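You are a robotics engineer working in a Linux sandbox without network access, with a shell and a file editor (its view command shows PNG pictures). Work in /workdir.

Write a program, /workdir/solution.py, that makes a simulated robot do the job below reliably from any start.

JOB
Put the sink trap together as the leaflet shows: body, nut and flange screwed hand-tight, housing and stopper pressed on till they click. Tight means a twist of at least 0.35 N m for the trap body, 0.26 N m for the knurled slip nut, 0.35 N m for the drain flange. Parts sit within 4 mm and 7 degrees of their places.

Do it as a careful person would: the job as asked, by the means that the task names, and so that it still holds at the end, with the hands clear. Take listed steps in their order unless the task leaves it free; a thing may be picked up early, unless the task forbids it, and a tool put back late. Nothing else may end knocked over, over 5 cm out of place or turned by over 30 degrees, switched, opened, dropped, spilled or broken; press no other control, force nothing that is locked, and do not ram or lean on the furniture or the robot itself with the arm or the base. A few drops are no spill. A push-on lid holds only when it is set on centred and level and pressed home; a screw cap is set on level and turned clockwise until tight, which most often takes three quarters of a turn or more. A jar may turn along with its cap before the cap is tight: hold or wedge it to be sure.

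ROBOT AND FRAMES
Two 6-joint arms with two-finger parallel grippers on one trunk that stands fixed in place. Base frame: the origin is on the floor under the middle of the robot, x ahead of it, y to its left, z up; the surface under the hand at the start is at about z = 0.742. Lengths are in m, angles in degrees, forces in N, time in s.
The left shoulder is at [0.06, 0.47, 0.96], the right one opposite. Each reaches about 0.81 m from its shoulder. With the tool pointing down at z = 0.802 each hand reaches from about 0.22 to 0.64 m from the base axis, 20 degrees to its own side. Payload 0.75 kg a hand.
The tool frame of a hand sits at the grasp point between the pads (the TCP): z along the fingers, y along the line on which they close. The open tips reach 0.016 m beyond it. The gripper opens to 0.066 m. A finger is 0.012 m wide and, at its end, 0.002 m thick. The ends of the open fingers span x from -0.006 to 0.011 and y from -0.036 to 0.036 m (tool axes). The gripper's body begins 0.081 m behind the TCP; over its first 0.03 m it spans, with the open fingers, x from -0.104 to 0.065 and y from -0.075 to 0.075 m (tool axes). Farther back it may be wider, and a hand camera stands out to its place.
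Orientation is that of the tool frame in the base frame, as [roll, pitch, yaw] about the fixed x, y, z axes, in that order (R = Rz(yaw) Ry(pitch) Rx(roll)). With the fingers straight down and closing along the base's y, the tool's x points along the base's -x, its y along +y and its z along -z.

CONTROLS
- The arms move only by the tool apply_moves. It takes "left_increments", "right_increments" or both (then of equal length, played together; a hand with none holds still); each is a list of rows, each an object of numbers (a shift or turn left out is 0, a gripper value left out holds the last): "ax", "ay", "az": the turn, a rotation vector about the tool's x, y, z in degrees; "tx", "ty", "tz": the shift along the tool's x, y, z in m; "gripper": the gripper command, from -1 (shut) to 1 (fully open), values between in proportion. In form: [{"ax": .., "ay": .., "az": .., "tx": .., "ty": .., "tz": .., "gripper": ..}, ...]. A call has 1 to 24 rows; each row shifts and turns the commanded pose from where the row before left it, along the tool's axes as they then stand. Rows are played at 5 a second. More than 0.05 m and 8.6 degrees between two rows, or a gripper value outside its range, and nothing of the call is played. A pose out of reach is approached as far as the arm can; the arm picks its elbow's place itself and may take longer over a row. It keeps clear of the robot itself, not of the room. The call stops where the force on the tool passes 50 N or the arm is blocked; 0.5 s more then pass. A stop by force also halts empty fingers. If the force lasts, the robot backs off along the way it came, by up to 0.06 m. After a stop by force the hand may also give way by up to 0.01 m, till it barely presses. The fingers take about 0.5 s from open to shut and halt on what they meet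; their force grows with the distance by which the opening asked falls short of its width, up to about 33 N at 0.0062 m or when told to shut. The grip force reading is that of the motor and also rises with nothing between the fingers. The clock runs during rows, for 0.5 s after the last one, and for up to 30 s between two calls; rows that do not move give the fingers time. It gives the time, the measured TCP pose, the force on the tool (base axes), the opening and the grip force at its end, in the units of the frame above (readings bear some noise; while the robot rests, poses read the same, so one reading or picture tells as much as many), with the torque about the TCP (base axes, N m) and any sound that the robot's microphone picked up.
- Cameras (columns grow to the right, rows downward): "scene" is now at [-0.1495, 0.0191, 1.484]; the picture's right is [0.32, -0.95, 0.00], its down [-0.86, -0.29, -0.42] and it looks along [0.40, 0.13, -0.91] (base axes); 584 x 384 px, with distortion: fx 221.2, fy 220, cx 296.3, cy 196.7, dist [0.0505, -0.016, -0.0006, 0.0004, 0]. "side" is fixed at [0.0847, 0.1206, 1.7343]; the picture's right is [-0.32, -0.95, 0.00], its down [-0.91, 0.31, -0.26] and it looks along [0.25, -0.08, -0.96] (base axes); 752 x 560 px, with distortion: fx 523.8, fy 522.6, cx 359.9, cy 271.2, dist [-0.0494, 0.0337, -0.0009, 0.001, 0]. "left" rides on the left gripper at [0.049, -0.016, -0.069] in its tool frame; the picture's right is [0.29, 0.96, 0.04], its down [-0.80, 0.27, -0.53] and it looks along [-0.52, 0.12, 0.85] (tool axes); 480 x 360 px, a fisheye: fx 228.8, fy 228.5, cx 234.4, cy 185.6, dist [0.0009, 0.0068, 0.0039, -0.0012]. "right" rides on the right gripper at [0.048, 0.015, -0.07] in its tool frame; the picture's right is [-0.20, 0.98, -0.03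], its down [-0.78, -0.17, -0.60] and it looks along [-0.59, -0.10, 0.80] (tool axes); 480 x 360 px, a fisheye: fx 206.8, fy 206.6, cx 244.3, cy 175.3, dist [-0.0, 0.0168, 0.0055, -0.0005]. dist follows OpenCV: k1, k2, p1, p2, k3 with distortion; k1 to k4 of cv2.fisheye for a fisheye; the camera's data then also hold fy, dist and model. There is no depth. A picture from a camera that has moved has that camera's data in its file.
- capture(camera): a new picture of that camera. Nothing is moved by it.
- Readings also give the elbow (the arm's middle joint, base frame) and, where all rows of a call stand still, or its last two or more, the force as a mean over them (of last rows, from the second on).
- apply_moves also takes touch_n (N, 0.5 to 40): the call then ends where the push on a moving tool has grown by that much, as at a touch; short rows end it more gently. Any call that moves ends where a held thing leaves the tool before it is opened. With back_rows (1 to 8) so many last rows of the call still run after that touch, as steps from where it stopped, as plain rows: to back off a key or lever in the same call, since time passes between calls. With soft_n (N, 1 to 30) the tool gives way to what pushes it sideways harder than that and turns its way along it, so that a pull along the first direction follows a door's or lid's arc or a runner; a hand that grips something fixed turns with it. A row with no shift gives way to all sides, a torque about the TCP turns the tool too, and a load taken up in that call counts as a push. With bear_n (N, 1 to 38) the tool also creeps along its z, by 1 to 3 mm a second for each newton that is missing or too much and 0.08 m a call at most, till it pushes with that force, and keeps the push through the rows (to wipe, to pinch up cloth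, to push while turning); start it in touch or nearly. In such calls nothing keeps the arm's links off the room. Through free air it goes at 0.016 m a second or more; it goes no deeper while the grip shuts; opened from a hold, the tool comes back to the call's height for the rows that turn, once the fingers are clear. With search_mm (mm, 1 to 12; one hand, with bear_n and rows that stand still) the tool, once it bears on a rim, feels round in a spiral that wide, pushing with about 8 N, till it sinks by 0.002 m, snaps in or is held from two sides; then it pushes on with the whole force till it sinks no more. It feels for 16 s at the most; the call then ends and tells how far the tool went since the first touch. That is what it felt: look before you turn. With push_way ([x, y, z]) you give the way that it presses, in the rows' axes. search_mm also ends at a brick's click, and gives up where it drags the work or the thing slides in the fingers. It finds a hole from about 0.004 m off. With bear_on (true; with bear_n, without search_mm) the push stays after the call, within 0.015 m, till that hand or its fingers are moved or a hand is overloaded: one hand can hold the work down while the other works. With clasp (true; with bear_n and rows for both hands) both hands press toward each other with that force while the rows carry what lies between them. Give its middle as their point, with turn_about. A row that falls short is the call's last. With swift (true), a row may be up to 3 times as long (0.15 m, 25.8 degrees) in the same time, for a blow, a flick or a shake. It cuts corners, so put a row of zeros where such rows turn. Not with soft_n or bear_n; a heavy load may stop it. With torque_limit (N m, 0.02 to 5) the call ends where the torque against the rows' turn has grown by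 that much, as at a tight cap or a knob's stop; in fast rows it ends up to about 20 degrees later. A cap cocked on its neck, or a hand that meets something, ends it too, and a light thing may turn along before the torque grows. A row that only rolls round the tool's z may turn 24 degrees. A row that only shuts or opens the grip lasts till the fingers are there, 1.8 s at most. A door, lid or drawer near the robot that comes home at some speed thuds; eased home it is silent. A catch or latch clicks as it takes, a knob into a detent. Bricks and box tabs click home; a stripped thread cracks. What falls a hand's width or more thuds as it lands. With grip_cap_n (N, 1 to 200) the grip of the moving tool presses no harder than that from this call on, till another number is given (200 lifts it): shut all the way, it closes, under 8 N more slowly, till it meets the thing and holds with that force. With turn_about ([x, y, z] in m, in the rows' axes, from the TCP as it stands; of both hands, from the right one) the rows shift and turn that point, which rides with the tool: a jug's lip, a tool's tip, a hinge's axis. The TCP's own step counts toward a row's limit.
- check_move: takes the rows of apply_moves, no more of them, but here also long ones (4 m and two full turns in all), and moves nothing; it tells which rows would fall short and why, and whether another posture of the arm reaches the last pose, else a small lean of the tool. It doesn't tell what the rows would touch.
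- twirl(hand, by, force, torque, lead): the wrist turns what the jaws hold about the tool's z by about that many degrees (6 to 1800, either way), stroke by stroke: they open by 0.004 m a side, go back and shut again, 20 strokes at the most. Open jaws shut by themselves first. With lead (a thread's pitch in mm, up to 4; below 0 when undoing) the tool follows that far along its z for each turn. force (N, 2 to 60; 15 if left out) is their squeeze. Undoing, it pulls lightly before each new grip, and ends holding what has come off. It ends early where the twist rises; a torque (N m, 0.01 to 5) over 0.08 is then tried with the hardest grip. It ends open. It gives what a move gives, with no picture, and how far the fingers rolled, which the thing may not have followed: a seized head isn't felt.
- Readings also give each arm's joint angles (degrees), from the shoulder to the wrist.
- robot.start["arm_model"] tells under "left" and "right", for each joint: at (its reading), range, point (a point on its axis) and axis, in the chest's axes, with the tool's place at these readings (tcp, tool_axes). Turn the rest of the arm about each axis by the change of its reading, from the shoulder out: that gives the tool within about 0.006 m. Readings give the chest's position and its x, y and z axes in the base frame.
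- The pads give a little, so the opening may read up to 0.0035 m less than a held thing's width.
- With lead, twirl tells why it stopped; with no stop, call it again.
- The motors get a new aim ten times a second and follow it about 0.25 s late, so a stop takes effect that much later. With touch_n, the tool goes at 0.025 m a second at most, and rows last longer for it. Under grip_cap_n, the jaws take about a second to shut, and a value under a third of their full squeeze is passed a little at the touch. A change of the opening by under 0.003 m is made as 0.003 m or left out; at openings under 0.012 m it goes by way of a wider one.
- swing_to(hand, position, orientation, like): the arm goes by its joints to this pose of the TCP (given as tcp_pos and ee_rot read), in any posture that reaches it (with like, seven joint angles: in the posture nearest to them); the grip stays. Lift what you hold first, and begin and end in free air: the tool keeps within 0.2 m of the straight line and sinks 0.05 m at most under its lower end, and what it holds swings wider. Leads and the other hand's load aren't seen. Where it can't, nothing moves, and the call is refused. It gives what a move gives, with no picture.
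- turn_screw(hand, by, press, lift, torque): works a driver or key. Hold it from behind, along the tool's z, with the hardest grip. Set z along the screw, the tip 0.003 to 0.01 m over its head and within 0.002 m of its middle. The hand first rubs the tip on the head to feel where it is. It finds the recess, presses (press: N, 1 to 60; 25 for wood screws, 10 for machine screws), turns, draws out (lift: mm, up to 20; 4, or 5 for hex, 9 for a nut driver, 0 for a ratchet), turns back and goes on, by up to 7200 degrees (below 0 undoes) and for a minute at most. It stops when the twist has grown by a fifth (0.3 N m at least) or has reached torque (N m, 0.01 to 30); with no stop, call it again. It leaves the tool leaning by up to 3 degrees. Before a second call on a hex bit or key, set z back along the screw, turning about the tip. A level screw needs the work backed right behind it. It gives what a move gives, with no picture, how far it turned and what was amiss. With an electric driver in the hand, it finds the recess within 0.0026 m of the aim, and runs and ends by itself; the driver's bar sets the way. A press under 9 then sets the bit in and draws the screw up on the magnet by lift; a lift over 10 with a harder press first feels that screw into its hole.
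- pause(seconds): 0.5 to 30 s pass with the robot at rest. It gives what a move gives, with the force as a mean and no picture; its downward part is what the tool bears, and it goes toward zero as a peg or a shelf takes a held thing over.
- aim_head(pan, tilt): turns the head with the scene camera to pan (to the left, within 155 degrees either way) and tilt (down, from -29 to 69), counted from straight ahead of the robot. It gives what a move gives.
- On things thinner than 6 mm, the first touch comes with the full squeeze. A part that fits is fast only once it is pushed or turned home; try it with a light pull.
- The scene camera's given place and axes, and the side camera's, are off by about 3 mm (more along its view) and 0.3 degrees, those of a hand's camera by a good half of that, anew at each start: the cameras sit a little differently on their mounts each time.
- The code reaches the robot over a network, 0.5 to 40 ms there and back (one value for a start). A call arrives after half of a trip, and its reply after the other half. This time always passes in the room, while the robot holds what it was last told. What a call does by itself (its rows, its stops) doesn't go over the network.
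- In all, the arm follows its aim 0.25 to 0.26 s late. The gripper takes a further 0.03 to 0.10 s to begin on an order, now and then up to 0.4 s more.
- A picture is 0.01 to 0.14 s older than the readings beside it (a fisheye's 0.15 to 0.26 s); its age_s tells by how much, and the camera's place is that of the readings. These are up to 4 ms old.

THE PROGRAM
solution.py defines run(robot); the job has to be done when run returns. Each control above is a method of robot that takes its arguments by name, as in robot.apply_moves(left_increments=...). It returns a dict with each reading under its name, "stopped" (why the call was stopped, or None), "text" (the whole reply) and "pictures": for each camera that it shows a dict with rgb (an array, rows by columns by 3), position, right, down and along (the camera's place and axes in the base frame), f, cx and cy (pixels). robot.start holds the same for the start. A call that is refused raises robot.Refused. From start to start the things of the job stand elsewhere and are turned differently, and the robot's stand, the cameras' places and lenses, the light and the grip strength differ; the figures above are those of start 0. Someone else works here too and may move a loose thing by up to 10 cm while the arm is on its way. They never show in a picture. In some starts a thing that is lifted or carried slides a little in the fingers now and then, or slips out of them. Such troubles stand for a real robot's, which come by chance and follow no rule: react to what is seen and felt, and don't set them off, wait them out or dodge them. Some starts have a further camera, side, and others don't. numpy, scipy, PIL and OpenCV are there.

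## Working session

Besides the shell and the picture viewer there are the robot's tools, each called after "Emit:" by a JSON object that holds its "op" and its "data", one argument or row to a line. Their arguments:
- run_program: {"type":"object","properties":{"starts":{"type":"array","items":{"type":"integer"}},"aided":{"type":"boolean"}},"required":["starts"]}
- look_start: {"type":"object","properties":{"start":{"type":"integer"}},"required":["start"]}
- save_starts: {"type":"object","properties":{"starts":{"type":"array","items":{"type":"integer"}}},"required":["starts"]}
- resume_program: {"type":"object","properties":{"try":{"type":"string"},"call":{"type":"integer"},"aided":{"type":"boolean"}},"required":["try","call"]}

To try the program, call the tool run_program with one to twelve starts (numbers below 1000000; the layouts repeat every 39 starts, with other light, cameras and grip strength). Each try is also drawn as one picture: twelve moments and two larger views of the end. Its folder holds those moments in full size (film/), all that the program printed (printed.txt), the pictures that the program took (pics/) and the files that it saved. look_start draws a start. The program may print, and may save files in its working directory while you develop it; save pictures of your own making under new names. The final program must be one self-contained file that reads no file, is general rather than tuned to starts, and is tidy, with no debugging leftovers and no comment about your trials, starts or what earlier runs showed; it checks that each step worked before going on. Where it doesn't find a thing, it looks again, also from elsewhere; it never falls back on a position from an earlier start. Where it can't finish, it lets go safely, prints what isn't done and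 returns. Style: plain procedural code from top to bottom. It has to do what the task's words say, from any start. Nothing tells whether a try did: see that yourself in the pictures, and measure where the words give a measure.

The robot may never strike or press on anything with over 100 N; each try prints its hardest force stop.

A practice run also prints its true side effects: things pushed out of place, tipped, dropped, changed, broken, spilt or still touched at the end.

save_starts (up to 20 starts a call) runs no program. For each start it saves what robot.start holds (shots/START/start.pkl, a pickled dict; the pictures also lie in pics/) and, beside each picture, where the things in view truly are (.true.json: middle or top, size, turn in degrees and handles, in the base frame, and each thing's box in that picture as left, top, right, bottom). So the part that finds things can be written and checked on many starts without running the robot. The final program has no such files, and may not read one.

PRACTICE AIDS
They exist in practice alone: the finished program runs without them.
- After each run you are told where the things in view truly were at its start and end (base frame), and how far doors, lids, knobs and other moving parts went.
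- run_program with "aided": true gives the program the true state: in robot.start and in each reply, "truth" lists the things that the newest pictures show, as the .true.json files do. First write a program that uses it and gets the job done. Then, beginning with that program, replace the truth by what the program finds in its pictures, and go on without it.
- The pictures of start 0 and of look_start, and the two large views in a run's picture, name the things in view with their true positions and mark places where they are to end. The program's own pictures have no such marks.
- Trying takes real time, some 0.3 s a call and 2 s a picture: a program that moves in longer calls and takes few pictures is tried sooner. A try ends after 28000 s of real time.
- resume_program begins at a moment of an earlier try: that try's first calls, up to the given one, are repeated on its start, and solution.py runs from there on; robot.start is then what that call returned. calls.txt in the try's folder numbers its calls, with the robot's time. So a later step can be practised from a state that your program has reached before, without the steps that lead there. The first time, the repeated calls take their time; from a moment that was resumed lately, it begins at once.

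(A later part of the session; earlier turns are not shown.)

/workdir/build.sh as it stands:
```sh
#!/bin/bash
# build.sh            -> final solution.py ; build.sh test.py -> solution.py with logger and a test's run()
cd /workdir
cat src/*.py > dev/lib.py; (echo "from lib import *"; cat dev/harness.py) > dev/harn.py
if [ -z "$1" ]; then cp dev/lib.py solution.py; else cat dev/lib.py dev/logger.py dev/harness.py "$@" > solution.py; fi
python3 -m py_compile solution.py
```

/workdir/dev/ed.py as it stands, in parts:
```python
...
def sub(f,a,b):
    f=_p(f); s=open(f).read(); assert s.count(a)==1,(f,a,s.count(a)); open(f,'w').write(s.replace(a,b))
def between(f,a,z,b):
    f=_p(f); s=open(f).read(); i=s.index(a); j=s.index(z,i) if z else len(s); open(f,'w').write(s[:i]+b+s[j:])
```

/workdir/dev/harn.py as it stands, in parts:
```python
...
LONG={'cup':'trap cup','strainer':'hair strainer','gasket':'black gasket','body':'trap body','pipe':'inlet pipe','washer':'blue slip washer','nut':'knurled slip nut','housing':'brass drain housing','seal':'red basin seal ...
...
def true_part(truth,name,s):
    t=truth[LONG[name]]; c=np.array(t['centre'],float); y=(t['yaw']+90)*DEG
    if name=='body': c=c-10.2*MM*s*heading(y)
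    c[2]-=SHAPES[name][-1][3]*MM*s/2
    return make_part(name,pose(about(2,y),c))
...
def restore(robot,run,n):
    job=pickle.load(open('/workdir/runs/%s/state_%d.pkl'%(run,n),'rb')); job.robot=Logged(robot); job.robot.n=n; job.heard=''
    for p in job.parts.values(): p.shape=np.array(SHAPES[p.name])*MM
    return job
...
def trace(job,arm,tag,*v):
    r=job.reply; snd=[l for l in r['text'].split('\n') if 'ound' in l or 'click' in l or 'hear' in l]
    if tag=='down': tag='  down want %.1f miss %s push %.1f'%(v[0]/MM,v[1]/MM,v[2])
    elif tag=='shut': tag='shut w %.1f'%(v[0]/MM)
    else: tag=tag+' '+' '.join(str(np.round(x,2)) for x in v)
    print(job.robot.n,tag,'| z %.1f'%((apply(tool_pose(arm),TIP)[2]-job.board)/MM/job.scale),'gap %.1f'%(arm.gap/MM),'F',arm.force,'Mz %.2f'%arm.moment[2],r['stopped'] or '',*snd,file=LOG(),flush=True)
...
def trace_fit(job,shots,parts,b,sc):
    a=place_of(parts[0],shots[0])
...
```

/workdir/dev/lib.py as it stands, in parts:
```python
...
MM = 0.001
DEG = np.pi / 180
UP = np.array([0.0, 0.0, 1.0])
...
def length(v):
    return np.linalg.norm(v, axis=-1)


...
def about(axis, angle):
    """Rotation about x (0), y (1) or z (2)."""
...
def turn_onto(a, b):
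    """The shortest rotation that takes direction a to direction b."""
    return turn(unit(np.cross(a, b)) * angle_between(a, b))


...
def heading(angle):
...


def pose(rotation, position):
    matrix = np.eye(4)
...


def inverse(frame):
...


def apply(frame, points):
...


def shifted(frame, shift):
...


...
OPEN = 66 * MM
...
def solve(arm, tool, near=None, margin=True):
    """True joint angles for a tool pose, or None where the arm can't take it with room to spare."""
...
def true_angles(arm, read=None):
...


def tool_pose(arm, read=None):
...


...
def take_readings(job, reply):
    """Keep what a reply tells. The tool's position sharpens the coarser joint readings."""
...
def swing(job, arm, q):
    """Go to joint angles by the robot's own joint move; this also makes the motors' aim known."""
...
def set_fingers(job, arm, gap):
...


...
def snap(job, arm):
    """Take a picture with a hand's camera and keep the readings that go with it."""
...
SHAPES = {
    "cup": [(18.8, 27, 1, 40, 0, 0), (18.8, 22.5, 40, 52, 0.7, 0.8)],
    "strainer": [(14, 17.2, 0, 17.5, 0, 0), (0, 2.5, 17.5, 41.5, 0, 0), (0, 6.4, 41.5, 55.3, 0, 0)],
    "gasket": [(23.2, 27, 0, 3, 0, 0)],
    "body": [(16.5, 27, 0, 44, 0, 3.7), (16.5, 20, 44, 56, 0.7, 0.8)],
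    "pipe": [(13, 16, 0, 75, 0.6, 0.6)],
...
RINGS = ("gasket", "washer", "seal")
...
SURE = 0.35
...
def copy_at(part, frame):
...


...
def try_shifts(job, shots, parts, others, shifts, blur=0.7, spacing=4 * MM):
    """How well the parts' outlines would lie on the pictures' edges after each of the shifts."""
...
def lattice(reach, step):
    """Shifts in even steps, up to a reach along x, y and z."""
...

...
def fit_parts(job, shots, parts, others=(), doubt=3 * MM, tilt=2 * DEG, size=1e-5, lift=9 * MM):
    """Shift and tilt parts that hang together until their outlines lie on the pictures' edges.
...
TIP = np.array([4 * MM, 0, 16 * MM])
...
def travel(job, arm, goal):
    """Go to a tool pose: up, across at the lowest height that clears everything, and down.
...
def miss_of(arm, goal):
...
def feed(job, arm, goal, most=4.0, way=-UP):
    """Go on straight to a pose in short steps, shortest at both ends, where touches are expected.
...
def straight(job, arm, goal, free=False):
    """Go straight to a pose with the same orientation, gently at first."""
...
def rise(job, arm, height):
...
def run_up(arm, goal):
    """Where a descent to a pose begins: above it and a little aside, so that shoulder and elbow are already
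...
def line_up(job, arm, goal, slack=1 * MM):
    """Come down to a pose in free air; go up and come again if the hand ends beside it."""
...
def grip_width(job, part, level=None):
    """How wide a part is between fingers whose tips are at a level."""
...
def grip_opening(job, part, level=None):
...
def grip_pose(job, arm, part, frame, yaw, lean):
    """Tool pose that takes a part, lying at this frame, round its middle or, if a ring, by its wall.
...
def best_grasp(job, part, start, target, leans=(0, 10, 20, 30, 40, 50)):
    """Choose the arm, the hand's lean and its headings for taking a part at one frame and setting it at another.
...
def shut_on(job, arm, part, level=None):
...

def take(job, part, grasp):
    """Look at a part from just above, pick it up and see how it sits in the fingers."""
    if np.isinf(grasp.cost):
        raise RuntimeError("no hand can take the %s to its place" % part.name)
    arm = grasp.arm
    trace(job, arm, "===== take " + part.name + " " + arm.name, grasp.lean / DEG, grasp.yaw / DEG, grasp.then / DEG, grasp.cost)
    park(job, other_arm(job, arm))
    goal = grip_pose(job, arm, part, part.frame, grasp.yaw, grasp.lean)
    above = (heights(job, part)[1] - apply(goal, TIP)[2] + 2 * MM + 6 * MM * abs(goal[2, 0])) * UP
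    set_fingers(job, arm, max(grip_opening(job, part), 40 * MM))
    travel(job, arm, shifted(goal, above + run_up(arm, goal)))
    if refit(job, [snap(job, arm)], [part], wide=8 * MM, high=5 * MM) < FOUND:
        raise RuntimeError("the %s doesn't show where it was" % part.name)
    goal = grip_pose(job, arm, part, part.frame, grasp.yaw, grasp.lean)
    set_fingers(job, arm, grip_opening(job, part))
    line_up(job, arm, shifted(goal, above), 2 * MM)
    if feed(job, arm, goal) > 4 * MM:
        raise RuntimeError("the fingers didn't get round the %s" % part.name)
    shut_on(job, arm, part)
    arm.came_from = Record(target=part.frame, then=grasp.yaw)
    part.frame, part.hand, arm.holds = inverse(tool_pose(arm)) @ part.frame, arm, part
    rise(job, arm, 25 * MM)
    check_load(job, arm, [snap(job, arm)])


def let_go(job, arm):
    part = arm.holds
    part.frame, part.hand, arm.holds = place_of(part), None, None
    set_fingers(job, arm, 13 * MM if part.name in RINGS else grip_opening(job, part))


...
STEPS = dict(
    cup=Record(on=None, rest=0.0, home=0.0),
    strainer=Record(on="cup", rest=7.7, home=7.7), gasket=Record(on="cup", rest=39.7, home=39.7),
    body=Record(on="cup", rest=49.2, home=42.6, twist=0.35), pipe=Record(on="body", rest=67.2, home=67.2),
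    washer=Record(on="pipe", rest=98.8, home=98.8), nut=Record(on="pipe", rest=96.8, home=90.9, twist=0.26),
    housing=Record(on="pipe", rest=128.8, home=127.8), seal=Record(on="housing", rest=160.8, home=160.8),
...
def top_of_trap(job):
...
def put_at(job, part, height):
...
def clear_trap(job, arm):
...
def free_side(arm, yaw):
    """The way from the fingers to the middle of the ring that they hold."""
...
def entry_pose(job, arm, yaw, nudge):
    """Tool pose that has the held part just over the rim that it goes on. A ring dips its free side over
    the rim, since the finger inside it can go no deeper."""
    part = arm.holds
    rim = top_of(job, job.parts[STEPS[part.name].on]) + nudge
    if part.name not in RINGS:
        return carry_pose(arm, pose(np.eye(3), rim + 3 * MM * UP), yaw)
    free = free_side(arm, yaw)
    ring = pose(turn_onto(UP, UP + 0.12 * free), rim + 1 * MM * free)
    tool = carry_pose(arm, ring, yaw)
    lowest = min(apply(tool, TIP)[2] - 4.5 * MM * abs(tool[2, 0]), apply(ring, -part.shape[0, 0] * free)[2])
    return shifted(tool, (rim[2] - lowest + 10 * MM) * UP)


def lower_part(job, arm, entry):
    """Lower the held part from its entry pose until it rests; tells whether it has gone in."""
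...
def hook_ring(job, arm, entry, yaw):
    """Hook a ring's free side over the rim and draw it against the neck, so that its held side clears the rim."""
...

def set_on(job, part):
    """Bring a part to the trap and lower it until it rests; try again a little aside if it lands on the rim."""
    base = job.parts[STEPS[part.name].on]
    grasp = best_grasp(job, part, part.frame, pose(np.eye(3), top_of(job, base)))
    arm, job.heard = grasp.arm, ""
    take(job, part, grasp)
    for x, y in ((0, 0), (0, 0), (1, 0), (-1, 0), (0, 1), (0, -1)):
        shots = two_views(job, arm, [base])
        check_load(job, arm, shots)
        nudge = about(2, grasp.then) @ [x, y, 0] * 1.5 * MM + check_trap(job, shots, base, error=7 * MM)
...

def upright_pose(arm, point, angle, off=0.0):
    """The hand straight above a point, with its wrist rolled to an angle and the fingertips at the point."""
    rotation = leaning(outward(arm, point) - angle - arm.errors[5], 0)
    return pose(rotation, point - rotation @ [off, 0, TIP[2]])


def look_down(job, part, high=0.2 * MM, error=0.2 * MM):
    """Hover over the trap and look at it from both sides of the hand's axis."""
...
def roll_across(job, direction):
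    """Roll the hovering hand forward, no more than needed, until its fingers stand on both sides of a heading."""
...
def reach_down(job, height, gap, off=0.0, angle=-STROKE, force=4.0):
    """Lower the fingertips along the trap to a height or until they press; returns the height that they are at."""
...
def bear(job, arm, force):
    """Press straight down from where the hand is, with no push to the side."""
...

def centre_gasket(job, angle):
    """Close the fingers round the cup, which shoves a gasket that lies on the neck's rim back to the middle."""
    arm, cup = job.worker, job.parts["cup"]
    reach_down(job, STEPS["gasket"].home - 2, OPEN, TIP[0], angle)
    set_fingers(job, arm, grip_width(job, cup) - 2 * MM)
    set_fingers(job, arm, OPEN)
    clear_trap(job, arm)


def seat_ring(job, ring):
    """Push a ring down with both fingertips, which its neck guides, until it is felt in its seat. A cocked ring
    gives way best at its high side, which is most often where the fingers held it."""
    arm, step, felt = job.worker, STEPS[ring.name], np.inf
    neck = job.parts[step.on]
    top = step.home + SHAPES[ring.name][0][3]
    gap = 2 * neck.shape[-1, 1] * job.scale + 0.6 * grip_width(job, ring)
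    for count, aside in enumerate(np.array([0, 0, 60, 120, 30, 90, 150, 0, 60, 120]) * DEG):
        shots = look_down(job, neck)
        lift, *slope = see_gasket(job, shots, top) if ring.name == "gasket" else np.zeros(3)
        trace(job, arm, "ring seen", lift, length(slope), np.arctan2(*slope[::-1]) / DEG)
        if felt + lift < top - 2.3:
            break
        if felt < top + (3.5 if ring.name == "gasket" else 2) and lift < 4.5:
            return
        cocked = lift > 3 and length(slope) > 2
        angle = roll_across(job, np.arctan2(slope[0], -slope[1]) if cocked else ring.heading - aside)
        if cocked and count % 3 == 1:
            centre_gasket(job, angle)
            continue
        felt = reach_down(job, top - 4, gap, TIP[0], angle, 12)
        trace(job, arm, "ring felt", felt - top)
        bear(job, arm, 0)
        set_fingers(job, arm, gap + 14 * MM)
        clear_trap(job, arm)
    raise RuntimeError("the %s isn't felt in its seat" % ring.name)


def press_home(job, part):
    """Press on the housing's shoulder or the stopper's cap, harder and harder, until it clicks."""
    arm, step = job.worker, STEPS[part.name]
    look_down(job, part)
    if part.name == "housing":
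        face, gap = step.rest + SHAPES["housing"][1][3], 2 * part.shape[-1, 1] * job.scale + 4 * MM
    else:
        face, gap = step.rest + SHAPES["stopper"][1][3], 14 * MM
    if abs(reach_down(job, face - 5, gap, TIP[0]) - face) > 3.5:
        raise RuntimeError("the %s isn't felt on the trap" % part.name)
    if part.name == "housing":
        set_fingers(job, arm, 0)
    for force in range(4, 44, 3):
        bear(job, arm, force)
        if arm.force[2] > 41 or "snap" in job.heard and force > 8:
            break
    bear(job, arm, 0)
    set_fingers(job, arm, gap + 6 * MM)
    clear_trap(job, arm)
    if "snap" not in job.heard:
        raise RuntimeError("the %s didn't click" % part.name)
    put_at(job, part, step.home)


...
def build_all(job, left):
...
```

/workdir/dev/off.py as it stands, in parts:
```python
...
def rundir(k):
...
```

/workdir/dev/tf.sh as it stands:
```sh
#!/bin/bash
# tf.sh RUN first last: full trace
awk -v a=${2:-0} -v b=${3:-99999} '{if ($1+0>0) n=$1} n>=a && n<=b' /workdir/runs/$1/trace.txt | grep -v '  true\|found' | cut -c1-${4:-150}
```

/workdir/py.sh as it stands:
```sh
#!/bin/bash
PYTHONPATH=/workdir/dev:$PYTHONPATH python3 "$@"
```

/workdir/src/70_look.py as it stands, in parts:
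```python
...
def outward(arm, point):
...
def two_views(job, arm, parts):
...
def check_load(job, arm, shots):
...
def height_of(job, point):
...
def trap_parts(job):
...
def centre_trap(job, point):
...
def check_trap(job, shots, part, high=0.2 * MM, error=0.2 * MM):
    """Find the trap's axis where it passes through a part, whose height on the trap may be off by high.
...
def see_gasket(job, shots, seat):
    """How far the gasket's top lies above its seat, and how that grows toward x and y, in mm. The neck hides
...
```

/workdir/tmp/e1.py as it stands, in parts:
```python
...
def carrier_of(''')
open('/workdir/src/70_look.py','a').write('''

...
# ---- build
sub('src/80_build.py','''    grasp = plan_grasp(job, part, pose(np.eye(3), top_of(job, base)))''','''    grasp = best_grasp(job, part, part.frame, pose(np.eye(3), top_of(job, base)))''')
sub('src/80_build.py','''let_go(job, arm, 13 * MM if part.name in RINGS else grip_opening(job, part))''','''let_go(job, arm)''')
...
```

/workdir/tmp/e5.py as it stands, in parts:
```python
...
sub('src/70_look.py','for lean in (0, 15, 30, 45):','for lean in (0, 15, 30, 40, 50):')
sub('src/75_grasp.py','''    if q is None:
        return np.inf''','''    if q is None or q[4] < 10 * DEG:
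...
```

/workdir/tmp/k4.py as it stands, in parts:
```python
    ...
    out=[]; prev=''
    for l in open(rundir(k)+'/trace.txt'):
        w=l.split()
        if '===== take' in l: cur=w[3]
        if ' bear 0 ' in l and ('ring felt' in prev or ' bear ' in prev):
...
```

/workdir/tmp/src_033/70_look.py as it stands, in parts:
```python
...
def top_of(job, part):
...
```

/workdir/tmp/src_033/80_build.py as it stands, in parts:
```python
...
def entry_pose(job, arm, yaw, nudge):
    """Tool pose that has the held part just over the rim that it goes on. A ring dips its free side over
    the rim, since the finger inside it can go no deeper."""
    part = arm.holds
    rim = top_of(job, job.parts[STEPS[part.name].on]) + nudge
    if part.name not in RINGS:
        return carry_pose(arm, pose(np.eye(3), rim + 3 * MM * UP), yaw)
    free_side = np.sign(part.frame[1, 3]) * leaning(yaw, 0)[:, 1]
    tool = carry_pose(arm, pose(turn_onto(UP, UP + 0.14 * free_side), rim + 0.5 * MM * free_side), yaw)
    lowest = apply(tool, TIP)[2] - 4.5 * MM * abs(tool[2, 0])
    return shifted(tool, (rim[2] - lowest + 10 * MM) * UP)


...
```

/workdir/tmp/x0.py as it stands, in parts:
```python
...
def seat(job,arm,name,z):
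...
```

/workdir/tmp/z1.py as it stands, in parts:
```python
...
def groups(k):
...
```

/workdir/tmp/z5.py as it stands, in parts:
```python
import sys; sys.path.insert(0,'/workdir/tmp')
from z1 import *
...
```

```bash
cd /workdir && cat > tmp/e.py <<'E'
import sys; sys.path.insert(0,'/workdir/dev')
from ed import *
sub('75_grasp','''def take(job, part, grasp):
    """Look at a part from just above, pick it up and see how it sits in the fingers."""''','''def pick_up(job, arm, part, goal, above):
    """Come down round a part from just above it, lift it and see how it sits in the fingers."""
    set_fingers(job, arm, grip_opening(job, part))
    line_up(job, arm, shifted(goal, above), 2 * MM)
    if feed(job, arm, goal) > 4 * MM:
        raise RuntimeError("the fingers didn't get round the %s" % part.name)
    shut_on(job, arm, part)
    part.frame, part.hand, arm.holds = inverse(tool_pose(arm)) @ part.frame, arm, part
    rise(job, arm, 25 * MM)
    check_load(job, arm, [snap(job, arm)])


def take(job, part, grasp):
    """Look at a part from just above, since it may have been moved, and pick it up."""''')
between('75_grasp','''    goal = grip_pose(job, arm, part, part.frame, grasp.yaw, grasp.lean)
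    set_fingers(job, arm, grip_opening(job, part))''','def let_go','''    arm.came_from = Record(target=part.frame, then=grasp.yaw)
    pick_up(job, arm, part, grip_pose(job, arm, part, part.frame, grasp.yaw, grasp.lean), above)


''')
sub('75_grasp','arm.came_from =','job.came_from =')
sub('90_run','arm.came_from','job.came_from')
between('80_build','def set_on','def upright_pose','''def set_on(job, arm, yaw):
    """Bring the held part to the trap and lower it until it rests; try again a little aside if it lands on the rim."""
    part, job.heard = arm.holds, ""
    base = job.parts[STEPS[part.name].on]
    for x, y in ((0, 0), (0, 0), (1, 0), (-1, 0), (0, 1), (0, -1)):
        shots = two_views(job, arm, [base])
        check_load(job, arm, shots)
        nudge = about(2, yaw) @ [x, y, 0] * 1.5 * MM + check_trap(job, shots, base, error=7 * MM)
        entry = entry_pose(job, arm, yaw, nudge)
        travel(job, arm, shifted(entry, run_up(arm, entry)))
        for _ in range(3):
            line_up(job, arm, entry)
            check_load(job, arm, [snap(job, arm)])
            entry = entry_pose(job, arm, yaw, nudge)
            if length(miss_of(arm, entry)[:2]) < 1.4 * MM:
                break
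        if hook_ring(job, arm, entry, yaw) if part.name in RINGS else lower_part(job, arm, entry):
            away = shifted(tool_pose(arm), 2 * MM * UP + 1.5 * MM * free_side(arm, yaw))
            let_go(job, arm)
            if part.name in RINGS:
                straight(job, arm, away)
            put_at(job, part, STEPS[part.name].rest)
            part.heading, part.turned = yaw, 0.0
            job.built.append(part.name)
            return clear_trap(job, arm)
        straight(job, arm, shifted(entry, 22 * MM * UP))
    raise RuntimeError("the %s doesn't go on the %s" % (part.name, base.name))


''')
sub('80_build','UP + 0.12 * free','UP + 0.14 * free')
between('80_build','def centre_gasket','def press_home','''def centre_ring(job, ring, angle):
    """Close the fingers round the shoulder under a ring, which shoves the ring off the neck's rim to the middle."""
    arm, step = job.worker, STEPS[ring.name]
    reach_down(job, step.home - 2, OPEN, TIP[0], angle)
    set_fingers(job, arm, grip_width(job, job.parts[step.on]) - 2 * MM)
    set_fingers(job, arm, OPEN)
    clear_trap(job, arm)


def reset_washer(job, washer, slope):
    """A washer that lies cocked on the pipe's rim jams there: take it by its high side and set it on anew."""
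    arm = job.worker
    x, y = np.sign(arm.mount[1, 3]) * np.array(slope)
    washer.frame = pose(np.eye(3), top_of(job, job.parts["pipe"]) + 0.5 * MM * UP)
    goal = grip_pose(job, arm, washer, washer.frame, np.arctan2(x, -y), 0)
    travel(job, arm, shifted(goal, 8 * MM * UP + run_up(arm, goal)))
    pick_up(job, arm, washer, goal, 8 * MM * UP)
    job.built.remove("washer")
    set_on(job, arm, outward(arm, top_of_trap(job)))


def push_ring(job, ring, top, angle):
    """Push a ring down with both fingertips, which its neck guides, and harder over the last stretch, where it may
    fit tightly. Returns how far above its seat it is then felt, in mm."""
    arm, neck = job.worker, job.parts[STEPS[ring.name].on]
    gap = 2 * neck.shape[-1, 1] * job.scale + 0.6 * grip_width(job, ring)
    felt = reach_down(job, top - 4, gap, TIP[0], angle, 12) - top
    for force in (12, 17, 22):
        if 0.8 < felt < 5:
            bear(job, arm, force)
            felt = height_of(job, apply(tool_pose(arm), TIP)) - top
    trace(job, arm, "ring felt", felt)
    bear(job, arm, 0)
    set_fingers(job, arm, gap + 14 * MM)
    clear_trap(job, arm)
    return felt


def seat_ring(job, ring):
    """Work a ring down until it is felt and seen in its seat. A cocked ring gives way best at its high side,
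    which is most often where the fingers held it."""
    step, felt = STEPS[ring.name], np.inf
    top = step.home + SHAPES[ring.name][0][3]
    for count, aside in enumerate(np.array([0, 0, 60, 120, 30, 90, 150, 0, 60, 120]) * DEG):
        shots = look_down(job, job.parts[step.on])
        lift, *slope = see_gasket(job, shots, top) if ring.name == "gasket" else see_ring(job, shots, ring)
        trace(job, job.worker, "ring seen", lift, length(slope), np.arctan2(*slope[::-1]) / DEG)
        if felt + lift < -2.3:
            break
        if max(felt, lift - 1) < 1.8 + 0.2 * count:
            return
        cocked = lift > 2.8 and length(slope) > 2
        angle = roll_across(job, np.arctan2(slope[0], -slope[1]) if cocked else ring.heading - aside)
        if cocked and ring.name == "washer" and 20 < felt < np.inf:
            reset_washer(job, ring, slope)
            felt = np.inf
        elif cocked and count % 3 == dict(gasket=1, seal=0).get(ring.name):
            centre_ring(job, ring, angle)
        else:
            felt = push_ring(job, ring, top, angle)
    raise RuntimeError("the %s isn't felt in its seat" % ring.name)


''')
sub('80_build','''            set_on(job, part)
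    if part''','''            grasp = best_grasp(job, part, part.frame, pose(np.eye(3), top_of(job, job.parts[STEPS[part.name].on])))
            take(job, part, grasp)
            set_on(job, grasp.arm, grasp.then)
    if part''')
open('/workdir/src/70_look.py','a').write('''

def see_ring(job, shots, ring):
    """How far the washer or the seal lies above its seat, and how that grows toward x and y, in mm.
    It is sought in its seat and cocked on the rim."""
    rim, radius = top_of(job, job.parts[STEPS[ring.name].on]), ring.shape[0, 0] * job.scale
    others, shifts = [part for part in trap_parts(job) if part is not ring], lattice((6, 6, 1.5), 1.5) * MM
    trials = [copy_at(ring, pose(turn_onto(UP, UP - slope * heading(angle)), rim - 0.9 * radius * slope * UP))
              for slope in (0.1, 0.25, 0.4, 0.6) for angle in np.arange(12) * 30 * DEG] + [copy_at(ring, ring.frame)]
    scores = np.array([try_shifts(job, shots, [trial], others, shifts) for trial in trials])
    best = trials[scores.max(1).argmax()]
    best.frame = shifted(best.frame, shifts[scores.max(0).argmax()])
    score = fit_parts(job, shots, [best], others, doubt=1.5 * MM, tilt=8 * DEG)
    trace_fit(job, shots, [best], ring.frame, score)
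    return np.r_[(best.frame - ring.frame)[2, 3], -radius * best.frame[:2, 2]] / MM * (score > SURE)
''')
E
./py.sh tmp/e.py; cat dev/ed.py; ./build.sh; cat > tmp/z6.py <<'E'
import sys; sys.path.insert(0,'/workdir/tmp')
from z1 import *
S=[0]
lib.trace_fit=lambda *a:S.__setitem__(0,a[-1])
for k in sys.argv[1:]:
    want={}
    for l in open(rundir(k)+'/trace.txt'):
        if '===== take' in l: cur=l.split()[3]
        if 'ring seen' in l and cur!='gasket': want[int(l.split()[0])]=cur
    out=[]
    for job,shots,parts,sc,n in groups(k):
        if n in want and not 800<n<1380:
            nm=want.pop(n); names=list(SHAPES); job.built=names[:names.index(nm)+1]; centre_trap(job,parts[0].frame[:3,3])
            t=time.time(); r=see_ring(job,shots,job.parts[nm]); T=shots[-1].truth
            z=(true_part(T,nm,job.scale).frame[2,3]-true_part(T,'cup',job.scale).frame[2,3])/MM-STEPS[nm].home*job.scale if LONG[nm] in T and LONG['cup'] in T else np.nan
            out.append('%s %.2f %.1f/%.1f T%.1f/%s'%(nm[0],S[0],r[0],length(r[1:]),z,T.get(LONG[nm],{}).get('tilt')))
    print(k,'; '.join(out),'%.1fs'%(time.time()-t),flush=True)
E
./py.sh tmp/z6.py 44_1 44_2 44_4 44_15 50_6 & ./py.sh tmp/z6.py 50_7 50_8 50_9; wait
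```

```text
def _p(f): return '/workdir/'+f if '/' in f else '/workdir/src/'+f+'.py'
def sub(f,a,b):
    f=_p(f); s=open(f).read(); assert s.count(a)==1,(f,a,s.count(a)); open(f,'w').write(s.replace(a,b))
def between(f,a,z,b):
    f=_p(f); s=open(f).read(); i=s.index(a); j=s.index(z,i) if z else len(s); open(f,'w').write(s[:i]+b+s[j:])
44_1 w 0.59 33.8/5.5 T33.7/19; w 0.53 -2.7/0.2 T-0.3/0 0.5s
50_7 w 0.44 33.4/6.7 T33.3/14; w 0.47 -2.0/1.1 T-0.7/0; s 0.59 1.5/0.7 T1.1/3; s 0.60 0.5/0.0 T-0.9/0 0.5s
44_2 w 0.37 -1.0/1.0 T-0.1/0; w 0.37 -3.5/2.4 T-0.1/0 0.5s
50_8 w 0.55 -2.3/0.6 T-0.4/0; w 0.49 0.7/1.6 T-0.4/0 0.4s
44_4 s 0.59 2.7/1.4 T1.9/4; s 0.67 1.0/0.3 T0.9/0 0.6s
44_15 w 0.63 -2.2/0.5 T-0.2/0; w 0.58 -4.0/0.9 T-0.2/0 0.5s
50_6 w 0.46 -3.7/0.6 T-0.1/0; w 0.50 -2.5/0.5 T-0.1/0 0.4s
50_9 w 0.54 38.3/8.8 T39.0/32; w 0.55 38.1/6.7 T38.0/22; w 0.60 38.4/7.1 T38.0/23; w 0.49 36.8/7.0 T38.0/25; w 0.57 39.4/8.1 T37.0/24; w 0.58 38.0/7.4 T37.0/25; w 0.47 37.1/7.0 T37.0/24; w 0.59 39.0/8.1 T38.0/26; w 0.44 36.0/7.2 T37.0/24; w 0.52 -1.6/1.0 T0.0/0; s 0.45 1.8/5.7 T3.7/13; s 0.35 -8.1/11.7 T-24.3/95; s 0.36 -8.1/9.7 T-24.3/95; s 0.34 -0.0/0.0 T-165.3/180; s 0.54 2.1/1.0 T0.7/178 0.6s
```

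```bash
cd /workdir && cat > tmp/e.py <<'E'
import sys; sys.path.insert(0,'/workdir/dev')
from ed import *
sub('70_look','np.r_[(best.frame - ring.frame)[2, 3], -radius','np.r_[max((best.frame - ring.frame)[2, 3], 0), -radius')
sub('80_build','cocked = lift > 2.8 and length(slope) > 2','cocked = length(slope) > max(2, 5.5 - lift)')
E
./py.sh tmp/e.py; cat > tmp/t1.py <<'E'
def run(robot):
    job=restore(robot,'050_start9',619); job.robot.n=664; take_readings(job,robot.start)
    for a in job.arms: a.aim=a.read
    w=job.parts['washer']; put_at(job,w,98.8); job.built.append('washer'); w.heading=0
    for a in job.arms:
        T=tool_pose(a); print(a.name,T[:3,3]); swing(job,a,solve(a,shifted(T,30*MM*UP),true_angles(a)))
    build_all(job,['washer'])
RETRIES=0
E
./build.sh tmp/t1.py; dev/tf.sh 050_start9 661 668 | cut -c1-120
```

```text
661   down want 1.2 miss [ 0.11 -0.95  0.20] push 1.4 | z 146.6 gap 2.3 F [-0.30 -1.00  5.80] Mz 0.02 
662 hooked [ 1.27 -0.94 -8.68] [-0.85 -0.52 -0.00] | z 145.7 gap 2.3 F [ 0.70 -2.80  6.20] Mz -0.02 
```

Emit:
{"op": "resume_program", "data": {
  "try": "050_start9",
  "call": 664,
  "aided": true
}}

```text
start 9: the program ran to its end; ended at 864 s after 18 calls; force stops 0; side effects: none; picture: runs/053_start9/film.png
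truly, at the start (base frame, m): trap cup middle [0.458, -0.023, 0.768], turned 16.0 degrees; hair strainer middle [0.44, 0.189, 0.77], turned -45.0 degrees; black gasket middle [0.384, 0.301, 0.751], turned -93.0 degrees; inlet pipe middle [0.44, 0.081, 0.78], turned -139.0 degrees; blue slip washer middle [0.38, 0.212, 0.752], turned 78.0 degrees; red basin seal middle [0.378, 0.134, 0.753], turned -93.0 degrees; trap body middle [0.537, 0.034, 0.77], turned 153.0 degrees; knurled slip nut middle [0.298, -0.08, 0.751], turned 124.0 degrees; brass drain housing middle [0.563, -0.235, 0.762], turned 77.0 degrees; drain flange middle [0.359, -0.185, 0.752], turned -81.0 degrees; pop-up stopper middle [0.273, -0.206, 0.75], turned 30.0 degrees; plumbing board middle [0.438, 0.016, 0.743], turned -93.0 degrees
truly, at the end (base frame, m): trap cup middle [0.323, -0.134, 0.769], turned 78.0 degrees; hair strainer middle [0.339, -0.134, 0.765], turned 94.0 degrees; black gasket middle [0.339, -0.137, 0.77], turned 77.0 degrees; inlet pipe middle [0.392, -0.088, 0.78], turned -144.0 degrees; blue slip washer middle [0.453, -0.06, 0.745], turned -58.0 degrees; red basin seal middle [0.378, 0.134, 0.753], turned -93.0 degrees; trap body middle [0.374, -0.138, 0.777], turned 78.0 degrees; knurled slip nut middle [0.278, -0.078, 0.749], turned 121.0 degrees; brass drain housing middle [0.563, -0.235, 0.762], turned 77.0 degrees; drain flange middle [0.356, -0.198, 0.752], turned -87.0 degrees; pop-up stopper middle [0.273, -0.206, 0.75], turned 30.0 degrees; coral towel middle [0.608, -0.514, 0.757], its own corners [[0.571, -0.4, 0.742], [0.529, -0.507, 0.742], [0.505, -0.625, 0.743], [0.602, -0.42, 0.778]], 29% lying open
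left [ 0.41 -0.08  0.91]
right [ 0.43 -0.44  1.09]
washer: the pipe doesn't show where it was
   at call 673
Not done: washer.
```

```bash
cd /workdir && dev/tf.sh 053_start9 0 9999 | grep -v " down \|fit pipe" | cut -c1-170; ./py.sh tmp/h1.py 53_9 0 9999 washer pipe
```

```text
673 TROUBLE the pipe doesn't show where it was ['add_part', 'seat_ring', 'look_down', 'check_trap']
0 61 28 -35 180; 
```

```bash
cd /workdir && ./py.sh tmp/q2.py 53_9 0 673 pipe | cut -c1-170; ./py.sh tmp/q2.py 50_9 662 672 pipe | cut -c1-170
```

```text
0 start l 0 t829.2 [409.70 -73.80 901.70] gap 0.0132 gf 0.1 F [2.8, -5.6, -1.4]  ('pipe', [392, -88, 780], 0, -144.0)
665 swing l 0 t830.0 [410.10 -74.10 934.60] gap 0.0132 gf 0.0 F [-0.2, -0.5, -1.9]  ('pipe', [392, -88, 780], 0, -144.0)
666 swing r 0 t830.9 [ 432.40 -439.70 1113.30] gap 0.066 gf 0.0 F [-2.8, -0.9, -2.5]  ('pipe', [392, -88, 780], 0, -144.0)
667 apply l 24 t836.4 [  473.90   451.20  1068.70] gap 0.0132 gf 0.1 F [4.6, -0.3, 1.4]  ('pipe', [392, -88, 780], 0, -144.0)
668 apply l 9 t838.7 [  432.70   501.10  1083.10] gap 0.0132 gf 0.0 F [3.8, 0.4, 1.1]  ('pipe', [392, -88, 780], 0, -144.0)
669 apply r 1 t839.4 [ 432.50 -439.70 1113.70] gap 0.066 gf 0.0 F [-3.9, -1.2, -2.7]  ('pipe', [392, -88, 780], 0, -144.0)
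670 apply r 23 t844.7 [397.70 -84.30 934.60] gap 0.066 gf 0.1 F [-4.1, -4.9, -0.5]  ('pipe', [392, -88, 780], 0, -144.0)
672 apply r 8 t846.8 [398.40 -83.60 934.80] gap 0.066 gf 0.0 F [-0.3, 0.8, 0.7]  ('pipe', [392, -88, 780], 0, -144.0)
662 apply l 3 t825.2 [411.30 -74.80 904.70] gap 0.0023 gf 33.4 F [0.7, -2.8, 6.2]  ('pipe', [398, -83, 849], 1, -146.0)
663 apply l 1 t827.0 [412.80 -74.70 905.70] gap 0.0132 gf 0.1 F [1.3, -0.8, 0.1]  ('pipe', [397, -83, 849], 0, -146.0)
664 apply l 4 t828.3 [410.60 -74.10 904.20] gap 0.0132 gf 0.0 F [5.1, -7.1, -1.0]  ('pipe', [397, -83, 849], 0, -146.0)
665 apply l 6 t830.0 [409.90 -74.70 929.80] gap 0.0132 gf 0.0 F [0.4, -0.6, -2.9]  ('pipe', [397, -83, 849], 0, -146.0)
666 apply l 24 t835.5 [  474.20   450.60  1067.40] gap 0.0132 gf 0.0 F [4.8, 0.1, 1.3]  ('pipe', [397, -83, 849], 0, -146.0)
667 apply l 9 t837.8 [  433.70   500.80  1083.00] gap 0.0132 gf 0.0 F [5.0, 0.3, 1.8]  ('pipe', [397, -83, 849], 0, -146.0)
668 apply r 1 t838.5 [ 432.70 -439.50 1081.10] gap 0.066 gf 0.0 F [2.9, 0.3, 0.2]  ('pipe', [397, -83, 849], 0, -146.0)
669 apply r 23 t843.7 [399.20 -87.30 932.60] gap 0.066 gf 0.1 F [-2.4, -3.7, -0.4]  ('pipe', [397, -83, 849], 0, -146.0)
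671 apply r 8 t845.8 [400.20 -84.50 931.40] gap 0.066 gf 0.0 F [0.3, 0.3, 0.7]  ('pipe', [397, -83, 849], 0, -146.0)
```

```bash
cd /workdir && cat > tmp/t3.py <<'E'
_entry,_set_on=entry_pose,set_on
COUNT={}
def set_on(job,arm,yaw):
    COUNT[arm.holds.name]=COUNT.get(arm.holds.name,0)+1; _set_on(job,arm,yaw)
def entry_pose(job,arm,yaw,nudge):
    n=arm.holds.name
    if n in('washer','seal') and COUNT[n]==1: nudge=nudge+heading(yaw)*3.2*MM*(1 if int(job.scale*1e5)%2 else -1)
    return _entry(job,arm,yaw,nudge)
E
./build.sh tmp/t3.py
```

```text
(no output)
```

Emit:
{"op": "run_program", "data": {
  "starts": [4,9,10,11],
  "aided": true
}}

```text
start 4: the program ran to its end; ended at 1802 s after 1219 calls; force stops 0; side effects: none; picture: runs/054_start4/film.png
truly, at the start (base frame, m): trap cup middle [0.493, 0.056, 0.764], turned -67.0 degrees; hair strainer middle [0.443, 0.203, 0.766], turned -42.0 degrees; black gasket middle [0.35, 0.351, 0.75], turned 95.0 degrees; inlet pipe middle [0.418, 0.16, 0.775], turned 152.0 degrees; blue slip washer middle [0.36, 0.272, 0.751], turned -87.0 degrees; red basin seal middle [0.37, 0.187, 0.751], turned 111.0 degrees; trap body middle [0.595, 0.065, 0.766], turned -165.0 degrees; knurled slip nut middle [0.327, 0.041, 0.749], turned -107.0 degrees; brass drain housing middle [0.426, -0.012, 0.758], turned -40.0 degrees; drain flange middle [0.321, -0.075, 0.75], turned -47.0 degrees; pop-up stopper middle [0.459, -0.225, 0.753], turned 34.0 degrees; plumbing board middle [0.449, 0.083, 0.741], turned -83.0 degrees
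truly, at the end (base frame, m): trap cup middle [0.411, -0.109, 0.764], turned -154.0 degrees; hair strainer middle [0.412, -0.107, 0.773], turned -1.0 degrees; black gasket middle [0.411, -0.108, 0.779], turned 158.0 degrees; inlet pipe middle [0.411, -0.108, 0.837], turned -112.0 degrees; blue slip washer middle [0.413, -0.111, 0.868], turned 15.0 degrees; red basin seal middle [0.37, 0.187, 0.751], turned 111.0 degrees; trap body middle [0.417, -0.116, 0.806], turned -142.0 degrees; knurled slip nut middle [0.327, 0.041, 0.749], turned -107.0 degrees; brass drain housing middle [0.426, -0.012, 0.758], turned -40.0 degrees; drain flange middle [0.321, -0.075, 0.75], turned -47.0 degrees; pop-up stopper middle [0.459, -0.225, 0.753], turned 34.0 degrees; coral towel middle [0.697, -0.427, 0.756], its own corners [[0.644, -0.32, 0.74], [0.617, -0.431, 0.741], [0.611, -0.552, 0.742], [0.677, -0.335, 0.777]], 29% lying open
off [ 2.31  2.95  0.22] worst 3.5 scale 0.926 checkpoint 88
cup done at 159 s checkpoint 130
strainer done at 278 s checkpoint 230
gasket done at 432 s checkpoint 351
body: the left arm was stopped: stopped in row 9 (left hand): the held thing left the tool; the commanded pose is now the measured one
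   at call 372
body done at 892 s checkpoint 694
pipe done at 973 s checkpoint 753
washer: the fingers didn't shut on the washer
   at call 863
washer: a pose is out of the right arm's reach
   at call 979
washer: a pose is out of the right arm's reach
   at call 1094
washer: a pose is out of the right arm's reach
   at call 1210
Not done: washer, nut, housing, seal, flange, stopper.

start 9: the program ran to its end; ended at 2041 s after 1661 calls; force stops 0; side effects: none; picture: runs/054_start9/film.png
truly, at the start (base frame, m): trap cup middle [0.458, -0.023, 0.768], turned 16.0 degrees; hair strainer middle [0.44, 0.189, 0.77], turned -45.0 degrees; black gasket middle [0.384, 0.301, 0.751], turned -93.0 degrees; inlet pipe middle [0.44, 0.081, 0.78], turned -139.0 degrees; blue slip washer middle [0.38, 0.212, 0.752], turned 78.0 degrees; red basin seal middle [0.378, 0.134, 0.753], turned -93.0 degrees; trap body middle [0.537, 0.034, 0.77], turned 153.0 degrees; knurled slip nut middle [0.298, -0.08, 0.751], turned 124.0 degrees; brass drain housing middle [0.563, -0.235, 0.762], turned 77.0 degrees; drain flange middle [0.359, -0.185, 0.752], turned -81.0 degrees; pop-up stopper middle [0.273, -0.206, 0.75], turned 30.0 degrees; plumbing board middle [0.438, 0.016, 0.743], turned -93.0 degrees
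truly, at the end (base frame, m): trap cup middle [0.393, -0.085, 0.768], turned -14.0 degrees; hair strainer middle [0.393, -0.086, 0.779], turned 38.0 degrees; black gasket middle [0.393, -0.085, 0.784], turned 73.0 degrees; inlet pipe middle [0.393, -0.085, 0.849], turned 24.0 degrees; blue slip washer middle [0.393, -0.085, 0.846], turned -100.0 degrees; red basin seal middle [0.393, -0.086, 0.91], turned -82.0 degrees; trap body middle [0.389, -0.094, 0.814], turned 154.0 degrees; knurled slip nut middle [0.393, -0.085, 0.844], turned -33.0 degrees; brass drain housing middle [0.393, -0.085, 0.893], turned 105.0 degrees; drain flange middle [0.393, -0.085, 0.91], turned 76.0 degrees; pop-up stopper middle [0.393, -0.085, 0.919], turned -107.0 degrees; coral towel middle [0.608, -0.514, 0.757], its own corners [[0.571, -0.4, 0.742], [0.529, -0.507, 0.742], [0.505, -0.625, 0.743], [0.602, -0.42, 0.778]], 29% lying open
off [ 4.20  0.18  5.06] worst 3.2 scale 1.028 checkpoint 88
cup done at 156 s checkpoint 129
strainer: the left arm was stopped: stopped in row 10 (left hand): the held thing left the tool; the commanded pose is now the measured one
   at call 167
strainer done at 301 s checkpoint 218
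gasket done at 416 s checkpoint 301
body done at 728 s checkpoint 554
pipe done at 795 s checkpoint 612
washer done at 1023 s checkpoint 795
nut done at 1354 s checkpoint 1087
housing done at 1437 s checkpoint 1163
seal done at 1549 s checkpoint 1259
flange: the right arm was stopped: stopped in row 6 (right hand): the held thing left the tool; the commanded pose is now the measured one
   at call 1278
flange done at 1941 s checkpoint 1576
stopper done at 2025 s checkpoint 1653
The trap is put together.

start 10: the program ran to its end; ended at 1403 s after 1010 calls; force stops 0; side effects: none; picture: runs/054_start10/film.png
truly, at the start (base frame, m): trap cup middle [0.48, 0.218, 0.771], turned -33.0 degrees; hair strainer middle [0.563, 0.342, 0.773], turned 159.0 degrees; black gasket middle [0.397, 0.423, 0.753], turned 89.0 degrees; inlet pipe middle [0.366, 0.148, 0.783], turned 126.0 degrees; blue slip washer middle [0.39, 0.335, 0.755], turned 71.0 degrees; red basin seal middle [0.407, 0.248, 0.756], turned 93.0 degrees; trap body middle [0.531, 0.045, 0.773], turned -31.0 degrees; knurled slip nut middle [0.323, -0.039, 0.753], turned -92.0 degrees; brass drain housing middle [0.593, 0.162, 0.764], turned -59.0 degrees; drain flange middle [0.609, -0.092, 0.755], turned -86.0 degrees; pop-up stopper middle [0.35, -0.127, 0.758], turned -105.0 degrees; plumbing board middle [0.467, 0.14, 0.745], turned -89.0 degrees
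truly, at the end (base frame, m): trap cup middle [0.363, 0.051, 0.771], turned -134.0 degrees; hair strainer middle [0.364, 0.052, 0.782], turned 87.0 degrees; black gasket middle [0.364, 0.051, 0.787], turned 31.0 degrees; inlet pipe middle [0.362, 0.051, 0.853], turned 174.0 degrees; blue slip washer middle [0.345, 0.093, 0.816], turned 32.0 degrees; red basin seal middle [0.407, 0.248, 0.756], turned 93.0 degrees; trap body middle [0.359, 0.061, 0.818], turned 24.0 degrees; knurled slip nut middle [0.323, -0.039, 0.753], turned -92.0 degrees; brass drain housing middle [0.593, 0.162, 0.764], turned -59.0 degrees; drain flange middle [0.609, -0.092, 0.755], turned -86.0 degrees; pop-up stopper middle [0.35, -0.127, 0.758], turned -105.0 degrees; coral towel middle [0.663, -0.394, 0.756], its own corners [[0.619, -0.281, 0.743], [0.582, -0.39, 0.744], [0.564, -0.509, 0.741], [0.654, -0.317, 0.767]], 28% lying open
off [-6.70 -0.81 -0.36] worst 2.6 scale 1.048 checkpoint 88
cup done at 165 s checkpoint 137
strainer done at 232 s checkpoint 203
gasket done at 341 s checkpoint 306
body done at 635 s checkpoint 554
pipe done at 701 s checkpoint 613
washer: the left arm was stopped: stopped in row 1 (left hand): the held thing left the tool; the commanded pose is now the measured one
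   at call 701
washer: the washer doesn't show where it was
   at call 749
washer: the washer isn't felt in its seat
   at call 870
washer: the washer isn't felt in its seat
   at call 1001
Not done: washer, nut, housing, seal, flange, stopper.

start 11: the program ran to its end; ended at 2200 s after 1721 calls; force stops 0; side effects: none; picture: runs/054_start11/film.png
truly, at the start (base frame, m): trap cup middle [0.524, 0.068, 0.764], turned -4.0 degrees; hair strainer middle [0.502, -0.01, 0.766], turned 120.0 degrees; black gasket middle [0.391, 0.282, 0.749], turned 88.0 degrees; inlet pipe middle [0.558, 0.205, 0.774], turned -48.0 degrees; blue slip washer middle [0.385, 0.197, 0.75], turned 99.0 degrees; red basin seal middle [0.37, 0.118, 0.751], turned 82.0 degrees; trap body middle [0.53, -0.247, 0.766], turned -38.0 degrees; knurled slip nut middle [0.418, -0.157, 0.748], turned -98.0 degrees; brass drain housing middle [0.315, -0.191, 0.758], turned -52.0 degrees; drain flange middle [0.281, -0.107, 0.749], turned 173.0 degrees; pop-up stopper middle [0.472, -0.318, 0.752], turned -4.0 degrees; plumbing board middle [0.429, -0.007, 0.74], turned -96.0 degrees; sink trap leaflet middle [0.744, -0.015, 0.866], turned -101.0 degrees
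truly, at the end (base frame, m): trap cup middle [0.37, -0.07, 0.764], turned -111.0 degrees; hair strainer middle [0.37, -0.07, 0.773], turned 40.0 degrees; black gasket middle [0.37, -0.069, 0.778], turned -179.0 degrees; inlet pipe middle [0.371, -0.07, 0.837], turned -125.0 degrees; blue slip washer middle [0.37, -0.07, 0.835], turned -120.0 degrees; red basin seal middle [0.37, -0.07, 0.893], turned -59.0 degrees; trap body middle [0.363, -0.076, 0.806], turned 129.0 degrees; knurled slip nut middle [0.37, -0.07, 0.833], turned 68.0 degrees; brass drain housing middle [0.371, -0.07, 0.877], turned -44.0 degrees; drain flange middle [0.371, -0.07, 0.893], turned 119.0 degrees; pop-up stopper middle [0.371, -0.07, 0.901], turned 28.0 degrees; coral towel middle [0.556, -0.56, 0.755], its own corners [[0.528, -0.443, 0.739], [0.478, -0.546, 0.74], [0.444, -0.662, 0.741], [0.557, -0.466, 0.776]], 29% lying open
off [ 3.46 -0.93  0.59] worst 2.9 scale 0.934 checkpoint 88
cup: the cup doesn't show where it was
   at call 92
cup done at 262 s checkpoint 180
strainer done at 331 s checkpoint 238
gasket done at 465 s checkpoint 339
body done at 776 s checkpoint 604
pipe done at 855 s checkpoint 665
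washer: the fingers didn't shut on the washer
   at call 759
washer done at 1218 s checkpoint 883
nut done at 1567 s checkpoint 1185
housing done at 1656 s checkpoint 1266
seal done at 1759 s checkpoint 1338
flange done at 2088 s checkpoint 1628
stopper done at 2183 s checkpoint 1713
The trap is put together.
```

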